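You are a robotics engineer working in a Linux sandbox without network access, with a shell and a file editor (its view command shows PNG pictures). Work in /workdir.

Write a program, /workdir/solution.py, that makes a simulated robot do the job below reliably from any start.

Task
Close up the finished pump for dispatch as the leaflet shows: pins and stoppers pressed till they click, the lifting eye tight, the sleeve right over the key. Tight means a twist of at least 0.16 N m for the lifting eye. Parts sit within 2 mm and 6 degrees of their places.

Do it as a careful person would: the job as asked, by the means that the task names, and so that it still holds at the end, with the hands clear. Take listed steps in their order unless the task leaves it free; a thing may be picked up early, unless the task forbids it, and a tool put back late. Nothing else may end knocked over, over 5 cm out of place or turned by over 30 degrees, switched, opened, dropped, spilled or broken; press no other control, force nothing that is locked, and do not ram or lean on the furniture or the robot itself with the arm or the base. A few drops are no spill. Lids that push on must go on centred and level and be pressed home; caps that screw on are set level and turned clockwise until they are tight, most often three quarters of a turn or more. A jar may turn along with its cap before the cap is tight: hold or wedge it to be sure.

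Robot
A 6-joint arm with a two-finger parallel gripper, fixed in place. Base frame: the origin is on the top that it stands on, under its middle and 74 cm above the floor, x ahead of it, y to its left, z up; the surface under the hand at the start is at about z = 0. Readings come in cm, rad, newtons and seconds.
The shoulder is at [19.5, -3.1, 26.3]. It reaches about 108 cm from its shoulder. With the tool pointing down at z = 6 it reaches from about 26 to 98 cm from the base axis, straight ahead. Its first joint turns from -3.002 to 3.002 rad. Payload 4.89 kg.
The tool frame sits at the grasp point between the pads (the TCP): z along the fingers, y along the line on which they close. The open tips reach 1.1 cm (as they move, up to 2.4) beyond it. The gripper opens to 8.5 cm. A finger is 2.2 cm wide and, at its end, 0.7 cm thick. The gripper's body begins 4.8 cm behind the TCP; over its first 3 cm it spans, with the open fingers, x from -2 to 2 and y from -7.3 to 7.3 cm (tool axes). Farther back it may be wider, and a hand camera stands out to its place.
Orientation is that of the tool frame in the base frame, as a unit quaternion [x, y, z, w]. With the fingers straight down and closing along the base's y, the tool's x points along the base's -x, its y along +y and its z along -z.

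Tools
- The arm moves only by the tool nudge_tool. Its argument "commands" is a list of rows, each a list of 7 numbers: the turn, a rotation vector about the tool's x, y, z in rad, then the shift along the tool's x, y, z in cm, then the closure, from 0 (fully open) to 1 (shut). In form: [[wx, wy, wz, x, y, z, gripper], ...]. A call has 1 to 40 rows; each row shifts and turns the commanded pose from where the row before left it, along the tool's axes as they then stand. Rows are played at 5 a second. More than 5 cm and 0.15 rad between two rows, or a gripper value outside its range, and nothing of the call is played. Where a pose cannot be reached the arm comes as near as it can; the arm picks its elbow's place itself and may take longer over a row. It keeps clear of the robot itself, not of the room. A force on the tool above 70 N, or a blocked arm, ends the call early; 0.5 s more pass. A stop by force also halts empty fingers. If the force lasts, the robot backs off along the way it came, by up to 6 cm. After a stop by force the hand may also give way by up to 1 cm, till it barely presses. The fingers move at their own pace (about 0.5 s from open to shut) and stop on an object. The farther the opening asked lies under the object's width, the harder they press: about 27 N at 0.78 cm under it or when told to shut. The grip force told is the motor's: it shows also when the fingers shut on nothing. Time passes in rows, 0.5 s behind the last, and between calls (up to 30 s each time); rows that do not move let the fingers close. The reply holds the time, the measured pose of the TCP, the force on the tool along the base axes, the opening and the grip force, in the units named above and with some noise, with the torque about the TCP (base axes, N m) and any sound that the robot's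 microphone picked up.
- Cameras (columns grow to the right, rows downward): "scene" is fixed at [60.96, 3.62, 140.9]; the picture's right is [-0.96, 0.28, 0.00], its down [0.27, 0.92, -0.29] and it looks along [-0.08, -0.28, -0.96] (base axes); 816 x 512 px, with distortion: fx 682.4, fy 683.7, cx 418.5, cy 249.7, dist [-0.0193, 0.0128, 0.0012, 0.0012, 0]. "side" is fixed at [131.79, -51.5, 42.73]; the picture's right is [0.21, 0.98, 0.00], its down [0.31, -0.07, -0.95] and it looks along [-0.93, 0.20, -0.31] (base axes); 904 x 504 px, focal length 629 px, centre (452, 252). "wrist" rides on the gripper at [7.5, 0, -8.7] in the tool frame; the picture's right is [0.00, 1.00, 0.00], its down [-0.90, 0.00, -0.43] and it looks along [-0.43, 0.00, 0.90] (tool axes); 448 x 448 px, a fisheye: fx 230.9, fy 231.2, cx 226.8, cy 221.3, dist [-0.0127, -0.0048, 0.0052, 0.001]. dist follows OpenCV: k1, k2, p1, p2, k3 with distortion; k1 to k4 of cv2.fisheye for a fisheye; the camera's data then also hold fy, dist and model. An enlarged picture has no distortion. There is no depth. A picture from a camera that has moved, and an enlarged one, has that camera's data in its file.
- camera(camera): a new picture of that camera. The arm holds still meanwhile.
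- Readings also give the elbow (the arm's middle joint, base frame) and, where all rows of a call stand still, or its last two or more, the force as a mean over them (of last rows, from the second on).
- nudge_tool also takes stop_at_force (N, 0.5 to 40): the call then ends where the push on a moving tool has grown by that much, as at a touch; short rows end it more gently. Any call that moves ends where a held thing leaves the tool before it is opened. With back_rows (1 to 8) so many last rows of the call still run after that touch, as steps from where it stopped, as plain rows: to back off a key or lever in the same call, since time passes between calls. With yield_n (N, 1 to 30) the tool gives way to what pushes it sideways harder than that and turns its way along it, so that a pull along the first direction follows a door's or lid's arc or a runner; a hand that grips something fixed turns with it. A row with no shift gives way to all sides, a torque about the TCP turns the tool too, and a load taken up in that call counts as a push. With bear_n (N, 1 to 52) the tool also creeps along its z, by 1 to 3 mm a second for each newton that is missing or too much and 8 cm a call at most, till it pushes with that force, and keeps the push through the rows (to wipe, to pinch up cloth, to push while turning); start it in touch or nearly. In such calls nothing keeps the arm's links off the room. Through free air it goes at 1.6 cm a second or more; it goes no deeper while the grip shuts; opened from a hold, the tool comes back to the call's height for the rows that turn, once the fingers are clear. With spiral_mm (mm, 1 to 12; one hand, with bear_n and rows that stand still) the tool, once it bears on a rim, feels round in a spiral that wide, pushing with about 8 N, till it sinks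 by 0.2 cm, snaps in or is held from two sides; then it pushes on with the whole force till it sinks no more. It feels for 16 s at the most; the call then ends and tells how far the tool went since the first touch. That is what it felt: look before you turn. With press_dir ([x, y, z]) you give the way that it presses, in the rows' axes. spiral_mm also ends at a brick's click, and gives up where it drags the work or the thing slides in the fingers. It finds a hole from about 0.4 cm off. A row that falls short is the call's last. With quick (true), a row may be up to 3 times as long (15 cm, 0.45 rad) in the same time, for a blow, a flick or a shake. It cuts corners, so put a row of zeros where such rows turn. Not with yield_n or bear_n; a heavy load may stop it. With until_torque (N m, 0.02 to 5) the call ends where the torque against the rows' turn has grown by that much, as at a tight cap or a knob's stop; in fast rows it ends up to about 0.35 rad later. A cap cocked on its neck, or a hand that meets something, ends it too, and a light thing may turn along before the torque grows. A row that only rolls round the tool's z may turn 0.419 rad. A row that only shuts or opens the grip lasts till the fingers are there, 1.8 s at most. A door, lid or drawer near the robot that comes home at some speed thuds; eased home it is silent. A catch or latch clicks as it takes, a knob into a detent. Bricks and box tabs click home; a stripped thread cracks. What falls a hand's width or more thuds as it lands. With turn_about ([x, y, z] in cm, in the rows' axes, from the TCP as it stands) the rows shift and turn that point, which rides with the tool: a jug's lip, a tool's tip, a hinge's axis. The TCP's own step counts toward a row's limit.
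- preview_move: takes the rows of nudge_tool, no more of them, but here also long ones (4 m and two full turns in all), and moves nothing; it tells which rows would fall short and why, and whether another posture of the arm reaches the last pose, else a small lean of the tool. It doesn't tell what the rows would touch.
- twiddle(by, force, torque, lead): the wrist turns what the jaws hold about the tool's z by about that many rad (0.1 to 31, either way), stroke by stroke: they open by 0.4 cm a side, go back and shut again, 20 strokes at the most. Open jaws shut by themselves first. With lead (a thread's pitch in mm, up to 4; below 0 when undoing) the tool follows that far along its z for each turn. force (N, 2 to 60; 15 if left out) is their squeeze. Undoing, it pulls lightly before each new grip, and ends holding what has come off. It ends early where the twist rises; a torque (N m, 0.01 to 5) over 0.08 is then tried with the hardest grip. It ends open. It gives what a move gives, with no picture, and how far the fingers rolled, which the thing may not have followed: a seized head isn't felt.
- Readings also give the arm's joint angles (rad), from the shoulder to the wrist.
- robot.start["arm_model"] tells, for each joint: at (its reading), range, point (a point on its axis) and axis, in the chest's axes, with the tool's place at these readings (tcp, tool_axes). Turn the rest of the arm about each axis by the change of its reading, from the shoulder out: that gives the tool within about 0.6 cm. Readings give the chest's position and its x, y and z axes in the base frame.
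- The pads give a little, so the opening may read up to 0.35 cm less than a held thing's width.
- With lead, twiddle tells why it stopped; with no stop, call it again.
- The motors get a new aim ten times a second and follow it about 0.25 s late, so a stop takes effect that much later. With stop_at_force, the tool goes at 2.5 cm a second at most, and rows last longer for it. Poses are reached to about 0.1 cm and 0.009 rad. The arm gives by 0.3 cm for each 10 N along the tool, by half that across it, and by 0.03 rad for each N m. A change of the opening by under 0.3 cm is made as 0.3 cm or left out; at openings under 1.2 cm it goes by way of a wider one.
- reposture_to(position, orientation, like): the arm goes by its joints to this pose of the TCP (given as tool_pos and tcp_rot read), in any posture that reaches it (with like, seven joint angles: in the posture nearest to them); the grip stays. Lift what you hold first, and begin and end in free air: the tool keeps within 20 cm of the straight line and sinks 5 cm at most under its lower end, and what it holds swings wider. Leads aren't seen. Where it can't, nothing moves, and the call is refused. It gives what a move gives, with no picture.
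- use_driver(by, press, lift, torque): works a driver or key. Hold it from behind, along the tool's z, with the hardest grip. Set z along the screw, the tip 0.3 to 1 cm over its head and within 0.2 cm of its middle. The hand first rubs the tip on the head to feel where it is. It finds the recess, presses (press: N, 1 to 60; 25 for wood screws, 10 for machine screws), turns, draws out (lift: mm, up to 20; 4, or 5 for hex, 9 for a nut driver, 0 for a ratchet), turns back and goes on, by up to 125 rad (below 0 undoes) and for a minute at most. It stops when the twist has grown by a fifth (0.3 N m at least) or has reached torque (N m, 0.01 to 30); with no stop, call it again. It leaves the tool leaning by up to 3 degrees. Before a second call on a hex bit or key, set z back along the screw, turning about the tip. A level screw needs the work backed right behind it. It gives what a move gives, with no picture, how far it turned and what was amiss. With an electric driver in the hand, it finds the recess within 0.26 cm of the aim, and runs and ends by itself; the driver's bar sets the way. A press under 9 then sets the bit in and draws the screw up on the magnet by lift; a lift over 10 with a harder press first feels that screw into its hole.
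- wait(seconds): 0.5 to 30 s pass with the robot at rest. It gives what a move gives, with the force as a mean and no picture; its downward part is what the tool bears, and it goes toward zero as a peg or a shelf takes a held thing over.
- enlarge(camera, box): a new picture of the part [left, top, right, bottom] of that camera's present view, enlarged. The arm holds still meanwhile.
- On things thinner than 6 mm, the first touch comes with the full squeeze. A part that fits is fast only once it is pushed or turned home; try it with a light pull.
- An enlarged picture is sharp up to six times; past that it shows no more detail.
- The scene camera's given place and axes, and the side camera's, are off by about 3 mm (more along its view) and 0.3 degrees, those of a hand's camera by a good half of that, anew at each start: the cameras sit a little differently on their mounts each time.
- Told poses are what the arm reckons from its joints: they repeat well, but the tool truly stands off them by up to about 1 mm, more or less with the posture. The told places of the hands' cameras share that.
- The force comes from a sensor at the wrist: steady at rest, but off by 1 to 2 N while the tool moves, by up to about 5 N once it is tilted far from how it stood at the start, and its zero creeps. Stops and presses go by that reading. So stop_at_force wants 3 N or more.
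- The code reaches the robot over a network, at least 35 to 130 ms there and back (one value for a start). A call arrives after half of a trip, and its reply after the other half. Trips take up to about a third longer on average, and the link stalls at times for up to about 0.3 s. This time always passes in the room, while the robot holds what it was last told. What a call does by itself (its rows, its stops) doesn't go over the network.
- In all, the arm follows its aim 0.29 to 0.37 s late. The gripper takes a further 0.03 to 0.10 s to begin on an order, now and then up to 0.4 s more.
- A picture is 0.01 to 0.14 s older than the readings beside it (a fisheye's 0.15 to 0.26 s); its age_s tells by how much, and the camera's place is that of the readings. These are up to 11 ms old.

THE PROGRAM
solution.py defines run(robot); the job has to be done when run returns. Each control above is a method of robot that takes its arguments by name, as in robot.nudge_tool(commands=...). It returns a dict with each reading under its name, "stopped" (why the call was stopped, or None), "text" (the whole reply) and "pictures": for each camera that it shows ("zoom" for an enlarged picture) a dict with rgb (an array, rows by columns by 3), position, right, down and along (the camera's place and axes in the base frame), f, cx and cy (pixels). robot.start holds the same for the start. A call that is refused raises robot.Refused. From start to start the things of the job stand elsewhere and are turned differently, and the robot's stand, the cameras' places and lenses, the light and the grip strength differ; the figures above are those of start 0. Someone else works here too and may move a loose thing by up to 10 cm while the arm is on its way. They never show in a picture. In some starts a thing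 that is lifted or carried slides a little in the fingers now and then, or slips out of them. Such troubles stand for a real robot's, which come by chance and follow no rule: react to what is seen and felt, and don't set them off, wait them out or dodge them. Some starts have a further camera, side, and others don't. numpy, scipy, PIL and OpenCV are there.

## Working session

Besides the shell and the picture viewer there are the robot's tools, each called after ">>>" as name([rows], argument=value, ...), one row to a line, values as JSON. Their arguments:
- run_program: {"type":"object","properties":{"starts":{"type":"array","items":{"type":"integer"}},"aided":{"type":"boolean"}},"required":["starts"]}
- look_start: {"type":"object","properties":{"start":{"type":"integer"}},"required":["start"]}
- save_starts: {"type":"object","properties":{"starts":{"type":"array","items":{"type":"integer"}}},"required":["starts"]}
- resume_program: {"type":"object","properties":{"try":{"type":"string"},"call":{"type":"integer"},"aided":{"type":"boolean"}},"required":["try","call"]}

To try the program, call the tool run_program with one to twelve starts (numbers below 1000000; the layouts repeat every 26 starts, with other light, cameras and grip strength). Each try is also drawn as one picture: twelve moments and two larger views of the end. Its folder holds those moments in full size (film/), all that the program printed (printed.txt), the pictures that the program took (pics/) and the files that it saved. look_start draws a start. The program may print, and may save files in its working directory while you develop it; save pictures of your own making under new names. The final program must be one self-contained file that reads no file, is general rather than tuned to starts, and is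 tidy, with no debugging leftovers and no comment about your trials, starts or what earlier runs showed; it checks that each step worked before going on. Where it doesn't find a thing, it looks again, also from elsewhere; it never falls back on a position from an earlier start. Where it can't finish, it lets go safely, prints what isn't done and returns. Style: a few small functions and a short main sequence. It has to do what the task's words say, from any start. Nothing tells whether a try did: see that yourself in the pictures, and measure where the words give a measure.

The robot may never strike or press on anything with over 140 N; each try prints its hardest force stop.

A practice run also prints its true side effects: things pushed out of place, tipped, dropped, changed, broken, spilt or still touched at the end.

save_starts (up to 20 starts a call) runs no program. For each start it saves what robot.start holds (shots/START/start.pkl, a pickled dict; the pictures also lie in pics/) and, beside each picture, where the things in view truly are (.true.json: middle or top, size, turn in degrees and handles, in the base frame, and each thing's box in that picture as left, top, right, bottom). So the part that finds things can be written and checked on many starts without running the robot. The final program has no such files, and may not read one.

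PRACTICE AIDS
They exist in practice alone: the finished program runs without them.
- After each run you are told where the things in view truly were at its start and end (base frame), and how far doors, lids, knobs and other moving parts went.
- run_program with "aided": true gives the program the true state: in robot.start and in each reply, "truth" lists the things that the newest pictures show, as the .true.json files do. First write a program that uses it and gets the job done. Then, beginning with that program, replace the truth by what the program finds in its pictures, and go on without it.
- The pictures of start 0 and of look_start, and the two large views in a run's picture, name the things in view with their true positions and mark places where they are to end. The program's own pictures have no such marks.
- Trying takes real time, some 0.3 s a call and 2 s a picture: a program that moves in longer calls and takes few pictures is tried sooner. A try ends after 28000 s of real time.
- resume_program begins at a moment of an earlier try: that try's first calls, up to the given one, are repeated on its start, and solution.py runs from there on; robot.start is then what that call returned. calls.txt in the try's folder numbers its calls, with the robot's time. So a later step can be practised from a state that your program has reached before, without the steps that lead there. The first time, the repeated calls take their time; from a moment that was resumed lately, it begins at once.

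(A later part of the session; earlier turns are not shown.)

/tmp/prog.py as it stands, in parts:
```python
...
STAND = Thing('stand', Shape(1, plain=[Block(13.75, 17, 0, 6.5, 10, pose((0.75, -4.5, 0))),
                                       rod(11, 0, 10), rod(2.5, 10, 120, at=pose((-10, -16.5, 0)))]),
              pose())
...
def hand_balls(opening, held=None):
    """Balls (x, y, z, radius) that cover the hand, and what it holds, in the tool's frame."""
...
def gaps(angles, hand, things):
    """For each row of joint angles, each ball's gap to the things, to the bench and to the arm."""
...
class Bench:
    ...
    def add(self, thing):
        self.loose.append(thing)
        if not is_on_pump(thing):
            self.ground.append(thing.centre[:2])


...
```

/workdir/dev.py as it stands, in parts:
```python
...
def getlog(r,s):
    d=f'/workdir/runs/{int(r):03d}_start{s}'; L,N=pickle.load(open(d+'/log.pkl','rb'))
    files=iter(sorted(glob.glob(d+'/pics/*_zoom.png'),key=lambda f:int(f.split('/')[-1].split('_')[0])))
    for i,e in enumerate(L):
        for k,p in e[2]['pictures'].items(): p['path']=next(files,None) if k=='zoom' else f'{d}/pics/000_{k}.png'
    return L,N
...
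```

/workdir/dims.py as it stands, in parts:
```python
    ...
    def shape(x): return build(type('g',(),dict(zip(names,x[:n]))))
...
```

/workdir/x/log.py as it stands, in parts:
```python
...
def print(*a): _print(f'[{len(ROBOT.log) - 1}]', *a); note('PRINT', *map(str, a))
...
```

View /workdir/v/a.png

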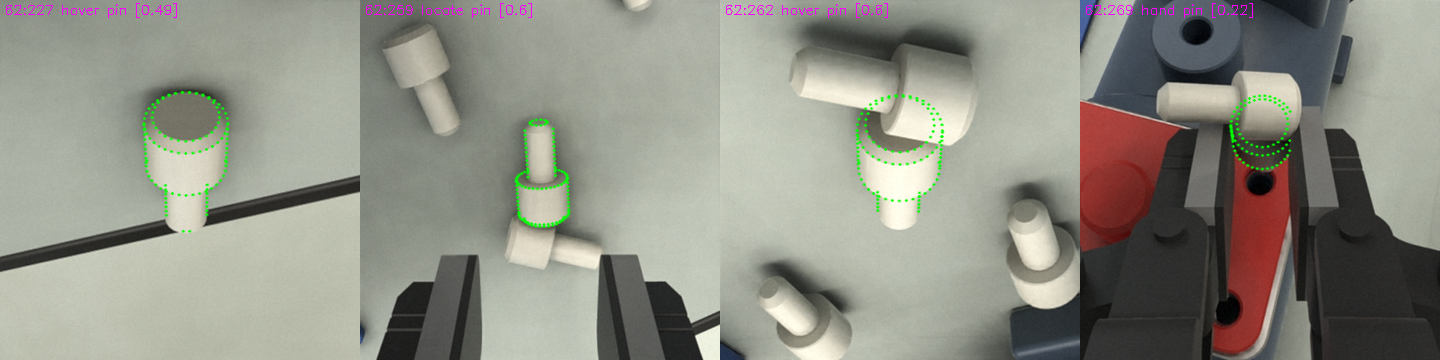

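```bash
cd /workdir && cat > t34.py <<'E'
from dev import *
rows=[]
for d in sorted(glob.glob('/workdir/runs/0*_start*')):
    r,s=int(d.split('/')[-1][:3]),int(d.split('start')[-1])
    if r<22: continue
    try: L,N=getlog(r,s)
    except Exception: continue
    for i,(n,kw,rep) in enumerate(L):
        if n!='nudge_tool' or 'joint angles' not in rep: continue
        q=np.array(rep['joint angles'])[[0,1,3,4,5,6]]; bad="robot's body" in rep['text']
        if q[2]>2.45 or bad:
            h=hand_balls(rep['gripper_width']); g=gaps(q[None],h,[STAND]); rows.append((bad,r,s,i,q,g[2].min(),g[2].argmin(),g[2].shape[1],g[0].min()))
seen=set()
for bad,r,s,i,q,a,k,n,t in sorted(rows,key=lambda x:(-x[0],x[5]))[:75]:
    key=tuple(q.round(1))
    if key in seen: continue
    seen.add(key); print(bad,r,s,i,q.round(2),'arm %.1f (%d/%d) stand %.1f'%(a,k,n,t))
print(max(x[4][2] for x in rows if not x[0]))
E
OPENBLAS_NUM_THREADS=1 python t34.py
```

```text
True 30 63 400 [-1.43 -0.    2.79  3.11  1.98  0.86] arm 0.8 (44/49) stand 2.2
True 30 63 310 [-1.44  0.03  2.79  3.16  1.98  0.85] arm 0.8 (43/49) stand 2.2
True 30 63 166 [-1.52  0.35  2.78  3.49  1.95  0.79] arm 1.2 (43/49) stand 2.2
True 27 31 901 [-0.66 -0.1   2.64  1.88  1.98 -0.46] arm 1.5 (34/49) stand 2.1
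True 29 43 117 [-0.48  0.29  2.64  2.13  2.11 -0.47] arm 2.6 (11/49) stand 0.2
True 27 31 226 [-0.61 -0.07  2.62  1.88  1.98 -0.59] arm 2.8 (34/49) stand 2.2
True 29 46 521 [ 0.25  0.2   2.53  1.96  1.75 -0.17] arm 5.3 (34/49) stand 0.7
True 29 46 525 [ 0.32  0.21  2.51  1.94  1.77 -0.19] arm 5.8 (34/49) stand 0.5
True 29 40 946 [-1.4   0.25  2.32  1.92  1.84  0.33] arm 6.0 (39/49) stand 0.1
True 29 40 947 [-1.45  0.11  2.41  2.    1.8   1.29] arm 6.1 (39/49) stand 0.3
False 25 33 237 [-1.01  0.09  2.79  2.89  1.57 -0.54] arm 0.5 (46/49) stand 2.2
False 23 0 219 [-1.43  0.36  2.77  3.24  1.33  1.99] arm 1.5 (44/49) stand 2.2
False 30 64 224 [-1.56  0.48  2.76  2.52  0.75  0.69] arm 1.7 (42/49) stand 2.2
False 30 50 485 [ 1.07  0.3   2.76  3.06  1.57 -1.84] arm 1.7 (43/49) stand 2.2
False 30 64 222 [-1.56  0.7   2.74  2.7   0.75  0.68] arm 1.8 (42/49) stand 0.2
False 23 0 220 [-1.42  0.48  2.76  3.35  1.33  2.  ] arm 1.9 (42/49) stand 2.2
False 30 50 483 [ 1.07  0.19  2.76  2.94  1.57 -1.83] arm 1.9 (46/49) stand 2.2
False 23 0 222 [-1.42  0.26  2.76  3.13  1.33  2.  ] arm 1.9 (43/49) stand 2.2
False 30 50 484 [ 1.07  0.2   2.76  2.95  1.57 -1.84] arm 1.9 (43/49) stand 2.2
False 24 0 261 [-1.46  0.02  2.76  2.88  1.33  1.96] arm 2.0 (46/49) stand 2.2
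False 30 64 220 [-1.59  0.62  2.74  2.6   0.77  0.64] arm 2.0 (42/49) stand 0.8
False 24 0 267 [-1.42  0.26  2.75  3.1   1.33  1.98] arm 2.3 (44/49) stand 2.2
False 30 66 575 [-1.12  0.08  2.68  2.13  1.37  0.27] arm 2.4 (34/49) stand 2.2
False 30 50 487 [ 1.07  0.09  2.74  2.83  1.57 -1.84] arm 2.4 (46/49) stand 2.2
False 25 27 367 [-0.9  -0.1   2.6   1.98  1.52  0.08] arm 2.4 (34/49) stand 2.2
False 24 12 218 [-1.68  0.37  2.74  2.29  0.82  0.56] arm 2.7 (43/49) stand 2.2
False 24 0 570 [-0.94  0.22  2.62  2.06  1.63 -0.06] arm 2.7 (34/49) stand 2.2
False 25 32 417 [-0.28  0.25  2.74  2.99  1.57  0.56] arm 2.8 (43/49) stand 2.2
2.793
```

```bash
cd /workdir && wc -l src/*.py && cat build.sh && cat src/a_geometry.py src/d_body.py
```

```text
  175 src/a_geometry.py
  103 src/b_models.py
  262 src/c_vision.py
  187 src/d_body.py
  108 src/e_arm.py
  143 src/f_parts.py
  152 src/g_plan.py
  369 src/h_find.py
  386 src/i_skills.py
 1885 total
#!/bin/bash
# build.sh [extra files]: concatenates the modules (and development extras) into solution.py
cd /workdir; cat src/[a-w]_*.py "$@" > solution.py; python -m py_compile solution.py && wc -l solution.py
"""Closes up the pump as its leaflet shows: seals, covers, pins, stoppers, eye, key and sleeve.

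Things are found by fitting their outlines to pictures.  Grasps and paths are chosen against a
model of the bench and of the arm, and each part is set in by feel and then looked at.
Lengths are in cm, angles in rad and forces in N.  A pose is a 4 x 4 matrix.
"""
import itertools
import math
from contextlib import suppress
from dataclasses import dataclass, field, replace

import cv2
import numpy as np
from numpy.linalg import inv, norm
from scipy.optimize import least_squares
from scipy.sparse.csgraph import shortest_path
from scipy.spatial.transform import Rotation

X, Y, Z = np.eye(3)
PI = math.pi


class Setback(Exception):
    """A step did not work; the message tells how."""


# ---------------------------------------------------------------- geometry

def pose(place=(0, 0, 0), turn=(0, 0, 0)):
    result = np.eye(4)
    result[:3, :3] = cv2.Rodrigues(np.array(turn, float))[0]
    result[:3, 3] = place
    return result


def frame(x, z, place):
    """The pose at place with these x and z axes."""
    return np.vstack([np.column_stack([x, np.cross(z, x), z, place]), [0, 0, 0, 1]])


def spins(count):
    """So many poses, evenly turned about z."""
    return np.array([pose(turn=2 * PI * i / count * Z) for i in range(count)])


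def apply(poses, points):
    return points @ poses[..., :3, :3].swapaxes(-1, -2) + poses[..., None, :3, 3]


def unit(vectors):
    return vectors / (norm(vectors, axis=-1, keepdims=True) + 1e-12)


def turn_between(a, b):
    """The rotation vector from pose a to pose b, in a's axes."""
    return Rotation.from_matrix(a[:3, :3].T @ b[:3, :3]).as_rotvec()


def grid(reach, step):
    """Level offsets within a disc."""
    ticks = step * np.arange(-(reach // step), reach // step + 1)
    return np.array([(x, y, 0) for x in ticks for y in ticks if math.hypot(x, y) <= reach])


def loop(half_x, half_y, corner, z):
    """A closed line round a rectangle with rounded corners."""
    angles = np.arange(4)[:, None] * PI / 2 + np.linspace(0, PI / 2, 13)
    x = np.array([[1], [-1], [-1], [1]]) * (half_x - corner) + corner * np.cos(angles)
    y = np.array([[1], [1], [-1], [-1]]) * (half_y - corner) + corner * np.sin(angles)
    points = np.column_stack([x.ravel(), y.ravel(), np.full(x.size, z)])
    return np.vstack([points, points[:1]])


def circle(radius, z, x=0.0, y=0.0):
    return loop(radius, radius, radius, z) + (x, y, 0)


@dataclass
class Block:
    """A rectangle with rounded corners, drawn out along the z of its frame."""
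    half_x: float
    half_y: float
    corner: float
    bottom: float
    top: float
    at: np.ndarray = field(default_factory=pose)
    bore: float = 0.0
    bevel: float = 0.0

    def distance(self, points):
        local = apply(inv(self.at), points)
        x = abs(local[:, 0]) - self.half_x + self.corner
        y = abs(local[:, 1]) - self.half_y + self.corner
        across = np.hypot(x.clip(0), y.clip(0)) + np.maximum(x, y).clip(None, 0) - self.corner
        if self.bore:
            across = np.maximum(across, self.bore - np.hypot(local[:, 0], local[:, 1]))
        along = np.maximum(self.bottom - local[:, 2], local[:, 2] - self.top)
        return np.hypot(across.clip(0), along.clip(0)) + np.maximum(across, along).clip(None, 0)

    def lines(self):
        """The block's rims, and its upright edges as tubes: (points, tube radius) for each."""
        a, b, r, cut = self.half_x, self.half_y, self.corner, self.bevel
        rims = [loop(a, b, r, self.bottom + cut), loop(a, b, r, self.top - cut)]
        if cut:
            rims += [loop(a - cut, b - cut, max(r - cut, 0), z) for z in (self.bottom, self.top)]
        if self.bore:
            rims += [circle(self.bore, z) for z in (self.bottom + cut, self.top - cut)]
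        corners = sorted({(i * (a - r), j * (b - r)) for i in (-1, 1) for j in (-1, 1)})
        tubes = [np.array([(x, y, self.bottom + cut), (x, y, self.top - cut)]) for x, y in corners]
        return [(apply(self.at, p), 0) for p in rims] + [(apply(self.at, p), r) for p in tubes]


def rod(radius, bottom, top, **more):
    return Block(radius, radius, radius, bottom, top, **more)


class Shape:
    """Solid blocks and the lines that show in a picture; grain is the size of a telling detail."""

    def __init__(self, grain, drawn=(), plain=(), lines=(), tubes=()):
        self.grain, self.blocks = grain, [*drawn, *plain]
        corners = np.vstack([points for block in self.blocks for points, _ in block.lines()])
        self.centre = (corners.min(0) + corners.max(0)) / 2
        self.radius = norm(corners - self.centre, axis=1).max()
        self.corners = corners
        self.skin = corners[np.unique(corners // (self.radius / 3), axis=0, return_index=True)[1]]
        strokes = [line for block in drawn for line in block.lines()]
        strokes += [(np.array(line, float), 0) for line in lines] + list(tubes)
        self.marks = np.vstack([np.empty((0, 7)), *(self.marks_along(*s) for s in strokes)])

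    def marks_along(self, points, radius):
        """Evenly spaced rows of place, direction and signed tube radius along a line."""
        run = np.r_[0, np.cumsum(norm(np.diff(points, axis=0), axis=1))]
        count = max(1, round(run[-1] / min(0.35, 1.5 * self.grain)))
        stops = (np.arange(count) + 0.5) * run[-1] / count
        before, after = (np.column_stack([np.interp(stops + step, run, c) for c in points.T])
                         for step in (-0.04, 0.04))
        marks = np.hstack([(before + after) / 2, unit(after - before)])
        return np.vstack([np.c_[marks, np.full(count, r)] for r in sorted({radius, -radius})])


@dataclass(eq=False)
class Thing:
    """A shape at a pose."""
    name: str
    shape: Shape
    pose: np.ndarray

    @property
    def centre(self):
        return apply(self.pose, self.shape.centre[None])[0]

    def at(self, new_pose):
        return Thing(self.name, self.shape, new_pose)


def distances(things, points, limit):
    """How far each point is from the nearest thing, up to limit; negative inside."""
    flat = points.reshape(-1, 3)
    result = np.full(len(flat), float(limit))
    low, high = flat.min(0, initial=np.inf), flat.max(0, initial=-np.inf)
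    for thing in things:
        centre, reach = thing.centre, thing.shape.radius + limit
        if norm(centre - centre.clip(low, high)) < reach:
            near = np.flatnonzero(((flat - centre) ** 2).sum(1) < reach ** 2)
            local = (flat[near] - thing.pose[:3, 3]) @ thing.pose[:3, :3]
            for block in thing.shape.blocks:
                result[near] = np.minimum(result[near], block.distance(local))
    return result.reshape(points.shape[:-1])


def first_hit(start, end, things):
    """Where the line from start to end first meets one of the things; its end if it meets none."""
    points = np.linspace(start, end, 200)
    return points[[*np.flatnonzero(distances(things, points, 1) < 0), -1][0]]


# ---------------------------------------------------------------- the robot's body

SHOULDER = np.array([6.0, 0.0, 26.3])
UPPER_ARM, FOREARM, SIDESTEP, WRIST, HAND = 42.5, 39.2, 13.4, 10.0, 24.2
JOINT_RANGE = np.array([[-2.9, -1.6, 0.16, -1.1, 0.35, -3.0], [2.9, 1.9, 2.8, 4.7, 2.79, 3.0]])
BRUSH = 0.35                      # how far a finger may nudge a neighbour aside, if it must
HAND_CAMERA = frame(Y, unit(np.array([-0.43, 0, 0.903])), (7.5, 0, -8.7))
STAND = Thing('stand', Shape(1, plain=[Block(13.75, 17, 0, 6.5, 10, pose((0.75, -4.5, 0))),
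                                       rod(11, 0, 10), rod(2.5, 10, 120, at=pose((-10, -16.5, 0)))]),
              pose())


def links(angles):
    """For rows of joint angles: tool poses, the arm's left, and its elbow, knuckle and wrist."""
    q = angles.T[:, :, None]
    out = np.cos(q[0]) * X + np.sin(q[0]) * Y
    left = np.cross(Z, out)

    def lean(angle):
        return np.sin(angle) * out + np.cos(angle) * Z

    elbow = SHOULDER + UPPER_ARM * lean(q[1])
    knuckle = elbow + FOREARM * lean(q[1] + q[2])
    pitch = q[1] + q[2] - q[3]
    ahead = lean(pitch + PI / 2)
    wrist = knuckle + SIDESTEP * left + WRIST * ahead
    z = np.cos(q[4]) * left - np.sin(q[4]) * lean(pitch)
    x = -np.cos(q[5]) * ahead - np.sin(q[5]) * np.cross(z, ahead)
    tool = np.tile(np.eye(4), (len(z), 1, 1))
    tool[:, :3] = np.stack([x, np.cross(z, x), z, wrist + HAND * z], 2)
    return tool, left, elbow, knuckle, wrist


@np.errstate(invalid='ignore')
def joints(tool):
    """Joint angles for tool poses, in the posture with the elbow up; NaN where out of reach."""
    tool = np.reshape(tool, (-1, 4, 4))
    x, z = tool[:, :3, 0], tool[:, :3, 2]
    wrist = tool[:, :3, 3] - HAND * z - SHOULDER
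    base = np.arctan2(wrist[:, 1], wrist[:, 0]) - np.arcsin(SIDESTEP / norm(wrist[:, :2], axis=1))
    out = np.outer(np.cos(base), X) + np.outer(np.sin(base), Y)
    pitch = np.arctan2(-(z * out).sum(1), -z[:, 2])
    ahead = np.cos(pitch)[:, None] * out - np.outer(np.sin(pitch), Z)
    knuckle = wrist - WRIST * ahead
    far, high = (knuckle * out).sum(1), knuckle[:, 2]
    elbow = np.arccos((far ** 2 + high ** 2 - UPPER_ARM ** 2 - FOREARM ** 2) / (2 * UPPER_ARM * FOREARM))
    shoulder = np.arctan2(far, high) - np.angle(UPPER_ARM + FOREARM * np.exp(1j * elbow))
    sway = np.arccos((z * np.cross(Z, out)).sum(1))
    roll = np.arctan2(-(x * np.cross(z, ahead)).sum(1), -(x * ahead).sum(1))
    return np.column_stack([base, shoulder, elbow, shoulder + elbow - pitch, sway, roll])


def tip_reach(opening):
    """How far the fingertips reach beyond the tool point."""
    return 1.1 + 5.71 * (math.sqrt(1 - (opening / 11.42 - 0.1028) ** 2) - 0.7668)


def hand_balls(opening, held=None):
    """Balls (x, y, z, radius) that cover the hand, and what it holds, in the tool's frame."""
    tip, shut, inner = tip_reach(max(opening - 1, 0)), 1 - opening / 8.5, opening / 2
    knuckle = np.array([6.2 - 0.7 * shut ** 2, 2.35 * shut - 8.75])
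    finger = [(x * (0.8 if y > 1 else 1.1), inner + y, tip - back, 0) for x in (-1, -0.33, 0.33, 1)
              for y, back in ((0, 0), (0.7, 0), (1.35, 0.4), (0, 1), (0.6, 0.8), (1.35, 1.3), (0, 2), (1.35, 2.3))]
    finger += [(x, *yz, 1.0) for x in (-0.6, 0.6)
               for yz in np.linspace((inner + 2.5, tip - 5.1), knuckle, 4)]
    finger += [(x, *yz, 0.9) for x in (-1.2, 1.2)
               for yz in np.linspace((inner + 0.8, tip - 4.4), (1.5, -7.7), 3)]
    finger += [(0, 2, -6.8, 2.2), (-4.2, 0.5, -8.6, 1.9), (-4.2, 0.5, -11, 1.9)]
    body = [(8.2, 0, -9.5, 2.4), (5.5, 0, -11, 2), *((0, 0, -back, 4.4) for back in range(11, 29, 3))]
    load = [(*point, 0.2) for point in apply(held.pose, held.shape.skin)] if held else []
    return np.array([*finger, *(np.array(finger) * (1, -1, 1, 1)), *body, *load])


def fingers(tool, opening):
    """The two fingers and the palm as a thing that hides what is behind it."""
    tip = tip_reach(opening)
    blocks = [Block(half_x, thick, 0, -12, tip - back, pose(side * (opening / 2 + thick) * Y))
              for half_x, thick, back in ((1.2, 0.7, -0.05), (2, 1.6, 3.5)) for side in (-1, 1)]
    return Thing('fingers', Shape(1, plain=[*blocks, Block(2, 7.3, 0, -20, -4.8)]), tool)


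def rod_distances(points, start, end):
    """From points (pose, ball, 3) to one line for each pose."""
    way, offsets = (end - start)[:, None], points - np.reshape(start, (-1, 1, 3))
    share = ((offsets * way).sum(2) / (way ** 2).sum(2)).clip(0, 1)
    return norm(offsets - share[..., None] * way, axis=2)


def gaps(angles, hand, things):
    """For each row of joint angles, each ball's gap to the things, to the bench and to the arm."""
    tool, left, elbow, knuckle, wrist = links(angles)
    bend, side = knuckle + SIDESTEP * left, 13.8 * left
    outer = np.concatenate([np.linspace(knuckle - left, bend + left, 5, axis=1),
                            np.linspace(bend, wrist, 3, axis=1)[:, 1:]], 1)
    inner = np.concatenate([np.linspace(elbow, knuckle, 9, axis=1)[:, :-1],
                            np.linspace(elbow, SHOULDER + 0 * side, 7, axis=1)[:, :-2] + side[:, None]], 1)
    balls = np.concatenate([apply(tool, hand[:, :3]), outer, inner], 1)
    radii = np.r_[hand[:, 3], [5] * 7, [6] * 13]
    bulky = np.flatnonzero(radii[:-13] > 0.5)
    to_arm = [rod_distances(balls[:, bulky], start, end) - radius for start, end, radius in (
        (SHOULDER - 16 * Z, SHOULDER + 0 * side, 9), (SHOULDER, SHOULDER + 1.09 * side, 9),
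        (SHOULDER + side, elbow + side, 7.5))]
    to_forearm = rod_distances(balls[:, bulky], elbow, knuckle) - 6 + 99 * (bulky >= len(hand))
    housings = 1.8 * (np.arange(len(radii)) >= len(hand))
    return (distances(things, balls, 10) - radii - housings, balls[..., 2] - radii,
            np.min([*to_arm, to_forearm], 0) - radii[bulky])


def crowding(tools, hand, things):
    """For each tool pose, how awkward it is for the arm; infinite where it can't be taken."""
    angles = joints(tools)
    spare = np.minimum(angles - JOINT_RANGE[0], JOINT_RANGE[1] - angles)
    fit = np.flatnonzero((spare > 0).all(1))
    cost = np.full(len(angles), np.inf)
    if len(fit):
        to_things, to_bench, to_arm = gaps(angles[fit], hand, things)
        bulk = np.r_[hand[:, 3].clip(0, 1), np.ones(to_things.shape[1] - len(hand))]
        nearest = np.minimum(to_things, to_bench)
        clear = (nearest > -BRUSH * (bulk == 0)).all(1) & (to_arm.min(1) > 0)
        cost[fit] = np.where(clear, 0, np.inf) + (
            np.exp(-to_things.clip(0) / 0.35) @ bulk ** 0.5 + np.exp(-to_bench.clip(0) / 0.35) @ bulk
            + 20 * (0.08 - nearest.min(1)).clip(0)
            + 3 * np.exp(-to_arm.min(1).clip(0) / 1.5) + np.exp(-spare[fit] / 0.12).sum(1))
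    return cost.reshape(np.shape(tools)[:-2])


# ---------------------------------------------------------------- paths

def raised(tool, up, back=0.0):
    return pose(up * Z) @ tool @ pose(-back * Z)


def sweep(start, end):
    """Joint angles from start to end, about a row of commands apart."""
    tools = links(np.linspace(start, end, 9))[0]
    steps = [max(norm(b[:3, 3] - a[:3, 3]) / 4.4, norm(turn_between(a, b)) / 0.135)
             for a, b in zip(tools, tools[1:])]
    return np.linspace(start, end, math.ceil(8 * max(steps)) + 2)


def stopovers(start, goal):
    """Joint angles through which a path may lead: above and behind its ends, and high up."""
    ends = joints([start, goal])
    between = links(np.linspace(*ends, 5))[0]
    tools = [raised(tool, up, back) for tool in (start, goal)
             for up, back in ((4, 0), (0, 6), (9, 0), (9, 9), (16, 0), (0, 16), (28, 0))]
    tools += [raised(tool, up) for tool in between[1:4] for up in (7, 14, 24)]
    aloft = [(q[0], shoulder, 1.65 - shoulder, 1.65, PI / 2, q[5])
             for q in np.linspace(*ends, 3) for shoulder in (0.0, 0.3)]
    angles = np.vstack([joints(tools), aloft])
    return np.vstack([ends, angles[((angles > JOINT_RANGE[0]) & (angles < JOINT_RANGE[1])).all(1)]])


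def clear_order(nodes, hand, things, needed):
    """The shortest chain of joint angles from the first node to the second that keeps these gaps."""
    lengths = 0.1 + norm((nodes[:, None] - nodes) * (1.3, 1.5, 1, 0.6, 0.6, 0.3), axis=2)
    checked = set()
    while (before := shortest_path(lengths, indices=0, return_predecessors=True)[1])[1] >= 0:
        order = [1]
        while order[0]:
            order.insert(0, before[order[0]])
        unchecked = set(zip(order, order[1:])) - checked
        if not unchecked:
            return nodes[order]
        for a, b in unchecked:
            angles = np.linspace(nodes[a], nodes[b], 2 * len(sweep(nodes[a], nodes[b])))
            if all(gap.min() > least for gap, least in zip(gaps(angles, hand, things), needed)):
                checked.add((a, b))
            else:
                lengths[a, b] = lengths[b, a] = 0
    return None


def route(start, goal, hand, things):
    """Tool poses that lead from start to goal clear of everything."""
    nodes = stopovers(start, goal)
    if np.isnan(nodes).any():
        raise Setback('a place is out of reach')
    spare = np.column_stack([gap.min(1) for gap in gaps(nodes, hand, things)])
    for wanted in ((1.6, 5, 2), (0.6, 1, 0.5)):       # gaps to things, to the bench and to the arm
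        needed = np.minimum(wanted, spare[:2].min(0) - 0.15)
        chain = clear_order(nodes[(spare > needed).all(1)], hand, things, needed)
        if chain is not None:
            return [tool for a, b in zip(chain, chain[1:]) for tool in links(sweep(a, b))[0]]
    raise Setback('there is no clear way')
```

```bash
cd /workdir && cat src/e_arm.py src/f_parts.py
```

```text
# ---------------------------------------------------------------- working the robot

GIVE = 0.03                       # how far the arm gives for each newton


class Arm:
    """The robot's controls, with its last readings and the corrections for its cameras."""

    def __init__(self, robot):
        self.robot, self.closure, self.clicked = robot, 0.0, False
        self.held = self.hold = None                  # a part in the tool's frame, and how it is held
        self.mount_error, self.scene_error = pose(), pose()
        self.note(robot.start)
        self.aim = self.pose                          # the commanded pose

    def note(self, reply):
        self.pose = pose(reply['tool_pos'], Rotation.from_quat(reply['tcp_rot']).as_rotvec())
        self.force, self.torque = np.array(reply.get('mean force', reply['ft_force'])), np.array(reply['torque'])  #DEV
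        self.opening, self.squeeze = reply['gripper_width'], reply['gripper_force']
        self.stopped, self.text = reply.get('stopped'), reply.get('text', '')
        self.clicked |= 'snap' in self.text or 'click' in self.text
        for line in self.text.split('\n'):  #DEV
            if line.startswith('heard') and 'snap' not in line or 'left the tool' in line: note('HEARD', line[:90])  #DEV

    def is_holding(self):
        if self.held is None:
            return False
        if not self.hold.soft:
            return abs(self.opening - self.hold.width) < 0.22 + 0.06 * self.hold.width
        for _ in range(3):                            # a ring's push is faint, and may be missed once
            if 0.35 < self.squeeze < 15:
                return True
            self.send([np.zeros(6)])
        return False

    def send(self, rows, **options):
        commands = [[*map(float, row), self.closure] for row in rows]
        self.note(self.robot.nudge_tool(commands=commands, **options))

    def play(self, tools, step=4.6, **options):
        """Goes through these poses; returns whether it got through them all."""
        rows, here = [], frame(self.aim[:3, 0], self.aim[:3, 2], self.pose[:3, 3])
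        for tool in tools:
            turn, shift = turn_between(here, tool), tool[:3, 3] - here[:3, 3]
            count = max(1, math.ceil(max(norm(turn) / 0.145, norm(shift) / step)))
            rows += [[*turn / count, *shift @ (here @ pose(turn=turn * i / count))[:3, :3] / count]
                     for i in range(count)]
            self.aim = here = tool
        for first in range(0, len(rows), 39):
            self.send([*rows[first:first + 39], np.zeros(6)], **options)
            if self.stopped or 'out of reach' in self.text:
                self.aim = self.pose
                return False
        return True

    def move(self, *tools):
        if not self.play(tools):
            raise Setback(f'the arm was stopped: {self.stopped or "out of reach"}')

    def settle(self, tool):
        """Goes to this pose, and corrects once if it is missed."""
        self.move(tool)
        if norm(tool[:3, 3] - self.pose[:3, 3]) > 0.04:
            self.move(tool)

    def travel(self, goal, things):
        self.move(*route(self.pose, goal, hand_balls(self.opening, self.held), things))

    def feel(self, goal, force, step=0.1):
        """Goes straight on until the push has grown by force; returns how far it is from the goal."""
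        way = unit(goal[:3, 3] - self.pose[:3, 3])
        self.play([goal], step, stop_at_force=force)
        return (goal[:3, 3] - self.pose[:3, 3]) @ way

    def bear(self, way, force, rows, **options):
        """Keeps pushing in this direction for so many rows."""
        press_dir = [*map(float, way @ self.pose[:3, :3])]
        self.send(np.zeros((rows, 6)), bear_n=force, press_dir=press_dir, **options)
        self.aim = self.pose

    def grip(self, opening):
        self.closure = float(np.clip(1 - opening / 8.5, 0, 1))
        self.send([np.zeros(6)])

    def enlarge(self, camera, middle, half_height):
        size = np.array(self.robot.start['pictures'][camera]['rgb'].shape[1::-1])
        half = size / 2 * np.clip(2 * half_height / size[1], 1 / 6, 1)
        middle = np.clip(middle, half, size - half)
        box = [*map(float, middle - half), *map(float, middle + half)]
        shot = self.robot.enlarge(camera=camera, box=box)['pictures']['zoom']
        return shot, frame(shot['right'], shot['along'], shot['position'])

    def scene_picture(self, place=np.zeros(3), reach=1000):
        """A picture from the scene camera of what lies within reach of place."""
        lens = self.robot.start['pictures']['scene']
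        whole = Picture(lens, self.scene_error @ frame(lens['right'], lens['along'], lens['position']))
        shot, told = self.enlarge('scene', whole.project(place), reach * whole.pixels_per_cm(place))
        return Picture(shot, self.scene_error @ told)

    def hand_picture(self, place, reach):
        """A picture from the hand's camera of what lies within reach of place."""
        lens = self.robot.start['pictures']['wrist']
        way = apply(inv(self.pose @ HAND_CAMERA), place[None])[0]
        middle = (lens['cx'], lens['cy']) + lens['f'] * unit(way[:2]) * math.acos(unit(way)[2])
        shot, told = self.enlarge('wrist', middle, lens['f'] * min(0.8, math.atan(reach / norm(way))))
        return Picture(shot, told @ self.mount_error, [fingers(self.pose, self.opening)])


# ---------------------------------------------------------------- how the parts lie and are handled

@dataclass(eq=False)
class Hold:
    """A way to take a part: the point between the pads and the lines along which they may close."""
    height: float                 # of that point, on the part's z
    axes: list
    width: float
    bite: float                   # how far the pads reach down past that point
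    soft: bool = False
    risk: float = 0.0             # a cost for taking it so
    firm: bool = True             # false if it only serves to bring the part within better reach
    under: bool = False           # true if the fingers come from the part's underside
    aside: float = 0.0            # how far off the pads' middle the part lies, to spare a neighbour

    @property
    def wide(self):
        return self.width + (0.5 if self.soft else 0.9)

    @property
    def shut(self):
        return 0.7 * self.width if self.soft else self.width - 0.8

    @property
    def gripped(self):
        """The opening while the part is held."""
        return self.shut if self.soft else self.width


@dataclass
class Kind:
    cue: callable                 # what gives it away in a picture
    sure: float                   # the least match that counts as a sighting
    rests: list                   # turns in which it can lie on the bench, the handiest first
    fold: int = 1                 # how often it looks the same in a turn about its z
    holds: list = ()
    perches: list = ()            # (holder, place) where it may stand ready
    entry: float = 0.0            # how deep it goes into its seat
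    caught: float = 0.0           # within this distance from home it has passed the seat's rim
    rim: float = 0.0              # how high the seat's surroundings stand
    short: tuple = (0, 0)         # how far from home it may be let go: least, most
    push: float = 0.0             # the force with which the fingers set it in
    leans: list = ()              # turns in which it may be let go, to tip over into a handier rest
    tip: float = 180              # degrees by which it can be tipped before its looks repeat


ROUND = 24
UPRIGHT, LYING, UPTURNED = 0 * Y, PI / 2 * Y, PI * Y
ALL_ROUND = list(spins(ROUND)[:, :3, 1])


def slanted(axes, degrees):
    """These axes, raised and lowered toward the part's z."""
    angle = math.radians(degrees)
    return [math.cos(angle) * axis + side * math.sin(angle) * Z for axis in axes for side in (-1, 1)]


def seal_kind(width, perch):
    holds = [Hold(0.25, ALL_ROUND, width, bite, soft=True, risk=risk) for bite, risk in ((0.55, 0), (0.15, 8))]
    return Kind(DARK, 0.7, [UPRIGHT], ROUND, holds, [('rest', (perch, 0, 1.4))],
                entry=0.5, caught=0.5, rim=0.5, short=(0.5, 1.15), tip=90)


def cover_kind(spigot, lean):
    holds = [Hold(1.4, ALL_ROUND, 2, 0.65), Hold(-0.4, [Y, -Y], spigot, 0.3, firm=False, under=True)]
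    return Kind(RED, 0.65, [UPRIGHT, math.radians(lean) * Y, UPTURNED], 2, holds,
                entry=0.8, caught=0.3, push=8, leans=[PI / 3 * Y])


KINDS = {                         # in the order of the search: the eye's ring could pass for a seal
    'rack': Kind(blue_islet, 0.62, [UPRIGHT], tip=0),
    'rest': Kind(blue_islet, 0.45, [UPRIGHT], tip=0),
    'large cover': cover_kind(3.4, 139.4),
    'small cover': cover_kind(2, 128.3),
    'sleeve': Kind(ORANGE, 0.55, [LYING, UPRIGHT], 8,
                   [Hold(3.15, ALL_ROUND[::3], 5, 1), Hold(3.15, [Z, -Z], 6.3, 0.5, firm=False)],
                   entry=5.9, caught=0.5, push=8),
    'stopper': Kind(YELLOW, 0.55, [UPRIGHT, LYING, UPTURNED], ROUND, [Hold(0.8, ALL_ROUND, 1.96, 0.55)],
                    entry=0.8, caught=0.62, short=(0, 0.45), push=10, leans=[2 * PI / 3 * Y]),
    'eye': Kind(shiny, 0.42, [math.radians(102) * Y], 2,
                [Hold(3.3, [X, -X], 0.88, 1), Hold(2.2, [Y, -Y], 3.8, 0.6),
                 Hold(2.2, slanted([Y, -Y], 25), 3.8, 0.6, firm=False),
                 Hold(1.4, [Z, -Z, *slanted([Y, -Y], 70)], 5.3, 0.6, risk=3, firm=False)],
                [('rack', (5.7, 0, 2.2))], entry=1.3, caught=1.15, short=(0.8, 1)),
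    'large seal': seal_kind(4.8, -5.2),
    'small seal': seal_kind(3.4, 1.2),
    'key': Kind(DARK, 0.55, [UPRIGHT, PI / 2 * X], 2, [Hold(0.65, [Y, -Y], 1, 0.32), Hold(0.65, [X, -X], 4, 0.32)],
                [('rest', (6.2, 0, 1.4))], entry=0.45, caught=0.2, rim=0.3, short=(0, 0.15), push=10,
                leans=[PI / 6 * X], tip=90),
    'pin': Kind(PALE, 0.5, [LYING], ROUND,
                [Hold(0.65, ALL_ROUND, 1.4, 0.5), Hold(0.9, ALL_ROUND, 1.4, 0.5, risk=1),
                 Hold(0.6, slanted(ALL_ROUND, 22), 1.6, 0.5, risk=1, firm=False),
                 Hold(-0.2, [Z, -Z, *slanted(ALL_ROUND, 70)], 2.85, 0.5, firm=False)],
                [('rack', (*hole, 2.1)) for hole in RACK_HOLES], entry=1.6, caught=0.95, short=(0, 0.85), push=10),
}


def resting(name, turn):
    """The pose of a part that lies on the bench, turned so, with its middle over the origin."""
    shape, turned = SHAPES[name], pose(turn=turn)
    middle = apply(turned, shape.centre[None])[0]
    return pose((-middle[0], -middle[1], -apply(turned, shape.corners)[:, 2].min())) @ turned


def ways_to_lie(name, turns):
    return [resting(name, turn) @ spin for turn in turns for spin in spins(KINDS[name].fold if turn.any() else 1)]


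def attitudes(name, tip):
    """Poses about a thing's middle, tipped by this angle, in ways that are some 15 degrees apart."""
    return [swing @ pose(turn=tip * Y) @ spin @ pose(-SHAPES[name].centre)
            for swing in spins(max(1, round(ROUND * math.sin(tip))))
            for spin in spins(ROUND)[:ROUND // KINDS[name].fold]]


def settled(part):
    """The part as it comes to lie when it is let go on the bench, tipping as little as it can."""
    lies = spins(72)[:, None] @ np.array(ways_to_lie(part.name, KINDS[part.name].rests))
    lies = lies.reshape(-1, 4, 4)
    return part.at(pose(part.centre * (1, 1, 0)) @ lies[norm((lies - part.pose)[:, :3, :3], axis=(1, 2)).argmin()])


@dataclass(eq=False)
class Seat:
    """Where a part belongs, in the pump's frame, and in how many turns about z it fits there."""
    name: str
    pose: np.ndarray
    fold: int


SEATS = [
    Seat('large seal', pose((LARGE_PORT, 0, TOP - 0.5)), ROUND),
    Seat('small seal', pose((SMALL_PORT, 0, TOP - 0.5)), ROUND),
    Seat('large cover', pose((LARGE_PORT, 0, TOP)), 2),
    Seat('small cover', pose((SMALL_PORT, 0, TOP)), 2),
    *(Seat('pin', pose((*hole, TOP + 0.5)), ROUND) for hole in PIN_HOLES),
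    *(Seat('stopper', pose((*hole, TOP - 0.1)), ROUND) for hole in STOPPER_HOLES),
    Seat('eye', pose((BOSS, 0, TOP)), ROUND),
    Seat('key', pose((KEYWAY, 0, 7.3)), 2),
    Seat('sleeve', pose((-9.95, 0, 6.2), -PI / 2 * Y), 8),
]
```

```bash
cd /workdir && cat src/g_plan.py
```

```text
# ---------------------------------------------------------------- choosing grasps

TILTS = np.radians([0, 15, -15, 30, -30, 38, -38, 45, -45, 53, -53, 60, -60])
LEVEL = 0.22                      # how far from level the fingers may close
LOOKOUT = 2.0                     # how far before its seat a part is looked at


@dataclass
class Plan:
    """How to take a part, and the pose to bring it to."""
    hold: Hold
    grip: np.ndarray              # the tool in the part's frame
    goal: np.ndarray
    cost: float
    seated: bool                  # false if the part is only laid down for a better grasp


def grasps(part, holds):
    """Every (hold, tool pose) that closes level on the part, with the pads just deep enough."""
    off_centre = [(replace(hold, aside=aside, risk=hold.risk + 2), 0.0)
                  for hold in holds for aside in (-0.7, 0.7) if not hold.soft]
    for hold, tilt in [*itertools.product(holds, TILTS), *off_centre]:
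        ground = part.pose @ pose(turn=UPTURNED) if hold.under else pose()
        lie = inv(ground) @ part.pose
        point = apply(lie, hold.height * Z[None])[0]
        sin, cos = math.sin(abs(tilt)), math.cos(tilt)
        behind = hold.bite * sin / cos
        before = min(hold.bite * cos / max(sin, 1e-6), 2.2 / cos - behind)
        slopes = abs(np.array(hold.axes) @ part.pose[2, :3])
        for axis in np.array(hold.axes)[slopes < min(LEVEL, slopes.min() + 0.05)]:
            across = unit(lie[:3, :3] @ axis * (1, 1, 0))
            ahead = math.copysign(1, tilt) * np.cross(across, Z)
            z = sin * ahead - cos * Z
            tip = point + (1.1 * sin - hold.bite) * Z + (1.1 * cos + (behind - before) / 2 + hold.aside) * ahead
            yield hold, ground @ frame(np.cross(across, z), z, tip - tip_reach(hold.width) * z)


def is_on_pump(part):
    return part.centre[2] > 5


def way_out(part):
    """The shift that takes a part clear of where it lies."""
    on_shaft = part.name == 'sleeve' and is_on_pump(part)
    return pose(part.pose[:3, 2] * (KINDS[part.name].entry + LOOKOUT) if on_shaft else 3.5 * Z)


def hover(tools, share=1.0):
    """Tool poses drawn back and up from a part, without bringing a finger nearer to it."""
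    back = share * (3 * tools[..., 2, :3] * (1, 0, 1) - 4 * Z)
    result = tools.copy()
    result[..., :3, 3] = apply(tools, back[..., None, :])[..., 0, :]
    return result


def pad_corners(tool, width):
    return apply(tool, np.array([(x, 0, tip_reach(width)) for x in (-1.1, 1.1)]))


def shortfall(name, hold, grip):
    """How far from home the part stands when the pads come down to its seat's rim."""
    kind = KINDS[name]
    return max(kind.short[0], kind.rim + 0.1 - pad_corners(grip, hold.gripped)[:, 2].min())


def sight_cost(tools, place, things):
    """A cost for each tool pose whose camera can't see the place."""
    eyes = (tools @ HAND_CAMERA)[:, None, :3, 3]
    rays = place + unit(eyes - place) * np.arange(3, 20, 0.8)[:, None]
    return 3.0 * (distances(things, rays, 1).min(1) < 0.9)


def visit_cost(tools, hold, place, things, more=()):
    """The cost of coming to each tool pose with the fingers open, and of leaving it."""
    hand = hand_balls(hold.wide)
    cost = crowding(tools, hand, things) + 0.8 * np.arccos(-tools[:, 2, 2].clip(-1, 1)) ** 2
    for station in (hover(tools), hover(tools, 0.3), raised(tools, 3), *more):
        open_ = np.isfinite(cost)
        cost[open_] += 0.2 * crowding(station[open_], hand, things)
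    return cost + sight_cost(hover(tools), place, things)


def ranked_grasps(part, holds, things, shunned=()):
    """The grasps that can be taken as (cost, hold, grip), the cheapest first."""
    ranked = []
    for hold, group in itertools.groupby(grasps(part, holds), lambda grasp: grasp[0]):
        tools = np.array([tool for _, tool in group])
        costs = visit_cost(tools, hold, part.centre, things, [way_out(part) @ tools]) + hold.risk
        hand = hand_balls(hold.wide)
        costs[(distances([part], apply(tools, hand[:, :3]), 5) < hand[:, 3] - 0.05).any(1)] = np.inf
        if hold.soft:
            costs += 3 * crowding(raised(tools, 0.1), hand_balls(hold.shut), things)
        for bad, turn in itertools.product(shunned, spins(2)):
            costs += 6 * np.exp(-norm(tools - bad @ turn, axis=(1, 2)) / 0.7)
        ranked += [(cost, hold, inv(part.pose) @ tool) for cost, tool in zip(costs, tools) if cost < np.inf]
    return sorted(ranked, key=lambda grasp: grasp[0])


def best_way_in(name, hold, grip, goals, things):
    """Of the part's alike poses in its seat, the cheapest for this grip: (cost, pose)."""
    kind, short = KINDS[name], shortfall(name, hold, grip)
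    if short > kind.short[1] + 1e-6:
        return np.inf, None
    ends, midway, before = (goals @ pose(out * Z) @ grip
                            for out in (short, kind.entry / 2 + 1, kind.entry + LOOKOUT))
    costs = visit_cost(ends, hold, goals[0, :3, 3], things, [midway, before]) + 0.5 * short
    return costs.min(), goals[costs.argmin()]


def direct_plan(part, goals, things, shunned=()):
    """The cheapest way to carry the part straight into its seat, if there is one."""
    best, holds = None, [hold for hold in KINDS[part.name].holds if hold.firm]
    for cost, hold, grip in ranked_grasps(part, holds, things, shunned)[:40]:
        if best and cost >= best.cost - 0.3:
            break
        more, goal = best_way_in(part.name, hold, grip, goals, things)
        if cost + more < (best.cost if best else np.inf):
            best = Plan(hold, grip, goal, cost + more, True)
    return best


def ways_down(lies, hold, grip, spots, things):
    """Ways to lay a held part on the bench in one of these lies, as (cost, pose), the cheapest first."""
    lies = [lie for lie in lies if abs((lie @ grip)[2, 1]) < LEVEL and (lie @ grip)[2, 2] < -0.45]
    ways = []
    for spot, lie in itertools.product(spots, lies):
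        drop = max(0, 0.1 - pad_corners(lie @ grip, hold.gripped)[:, 2].min())
        if drop < 0.7:
            goals = pose(spot) @ spins(12) @ lie
            ways += zip(visit_cost(raised(goals @ grip, drop), hold, spot + Z, things) + 2 * drop, goals)
    return sorted((way for way in ways if way[0] < np.inf), key=lambda way: way[0])


def detour_plan(part, goals, things, spots, shunned=()):
    """A way to lay the part down so that it can go to its seat from there, or at least lies better."""
    kind, makeshift = KINDS[part.name], None
    ranked = ranked_grasps(part, kind.holds, things, shunned)
    for turn in sorted([*kind.rests, *kind.leans], key=lambda turn: norm(turn - kind.rests[0])):
        lies = ways_to_lie(part.name, [turn])
        options = ((cost, hold, grip, ways_down(lies, hold, grip, spots, things)) for cost, hold, grip in ranked)
        for cost, hold, grip, ways in itertools.islice((option for option in options if option[3]), 12):
            outcomes = [(3 + cost + more, lie, settled(part.at(lie))) for more, lie in ways[:24:2]]
            plans = [Plan(hold, grip, lie, price + onward.cost, False) for price, lie, laid in outcomes
                     if (onward := direct_plan(laid, goals, things))]
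            if plans:
                return min(plans, key=lambda plan: plan.cost)
            if makeshift is None:
                price, lie, _ = max(outcomes, key=lambda outcome: len(ranked_grasps(outcome[2], kind.holds, things)))
                makeshift = Plan(hold, grip, lie, 30 + price, False)
    return makeshift
```

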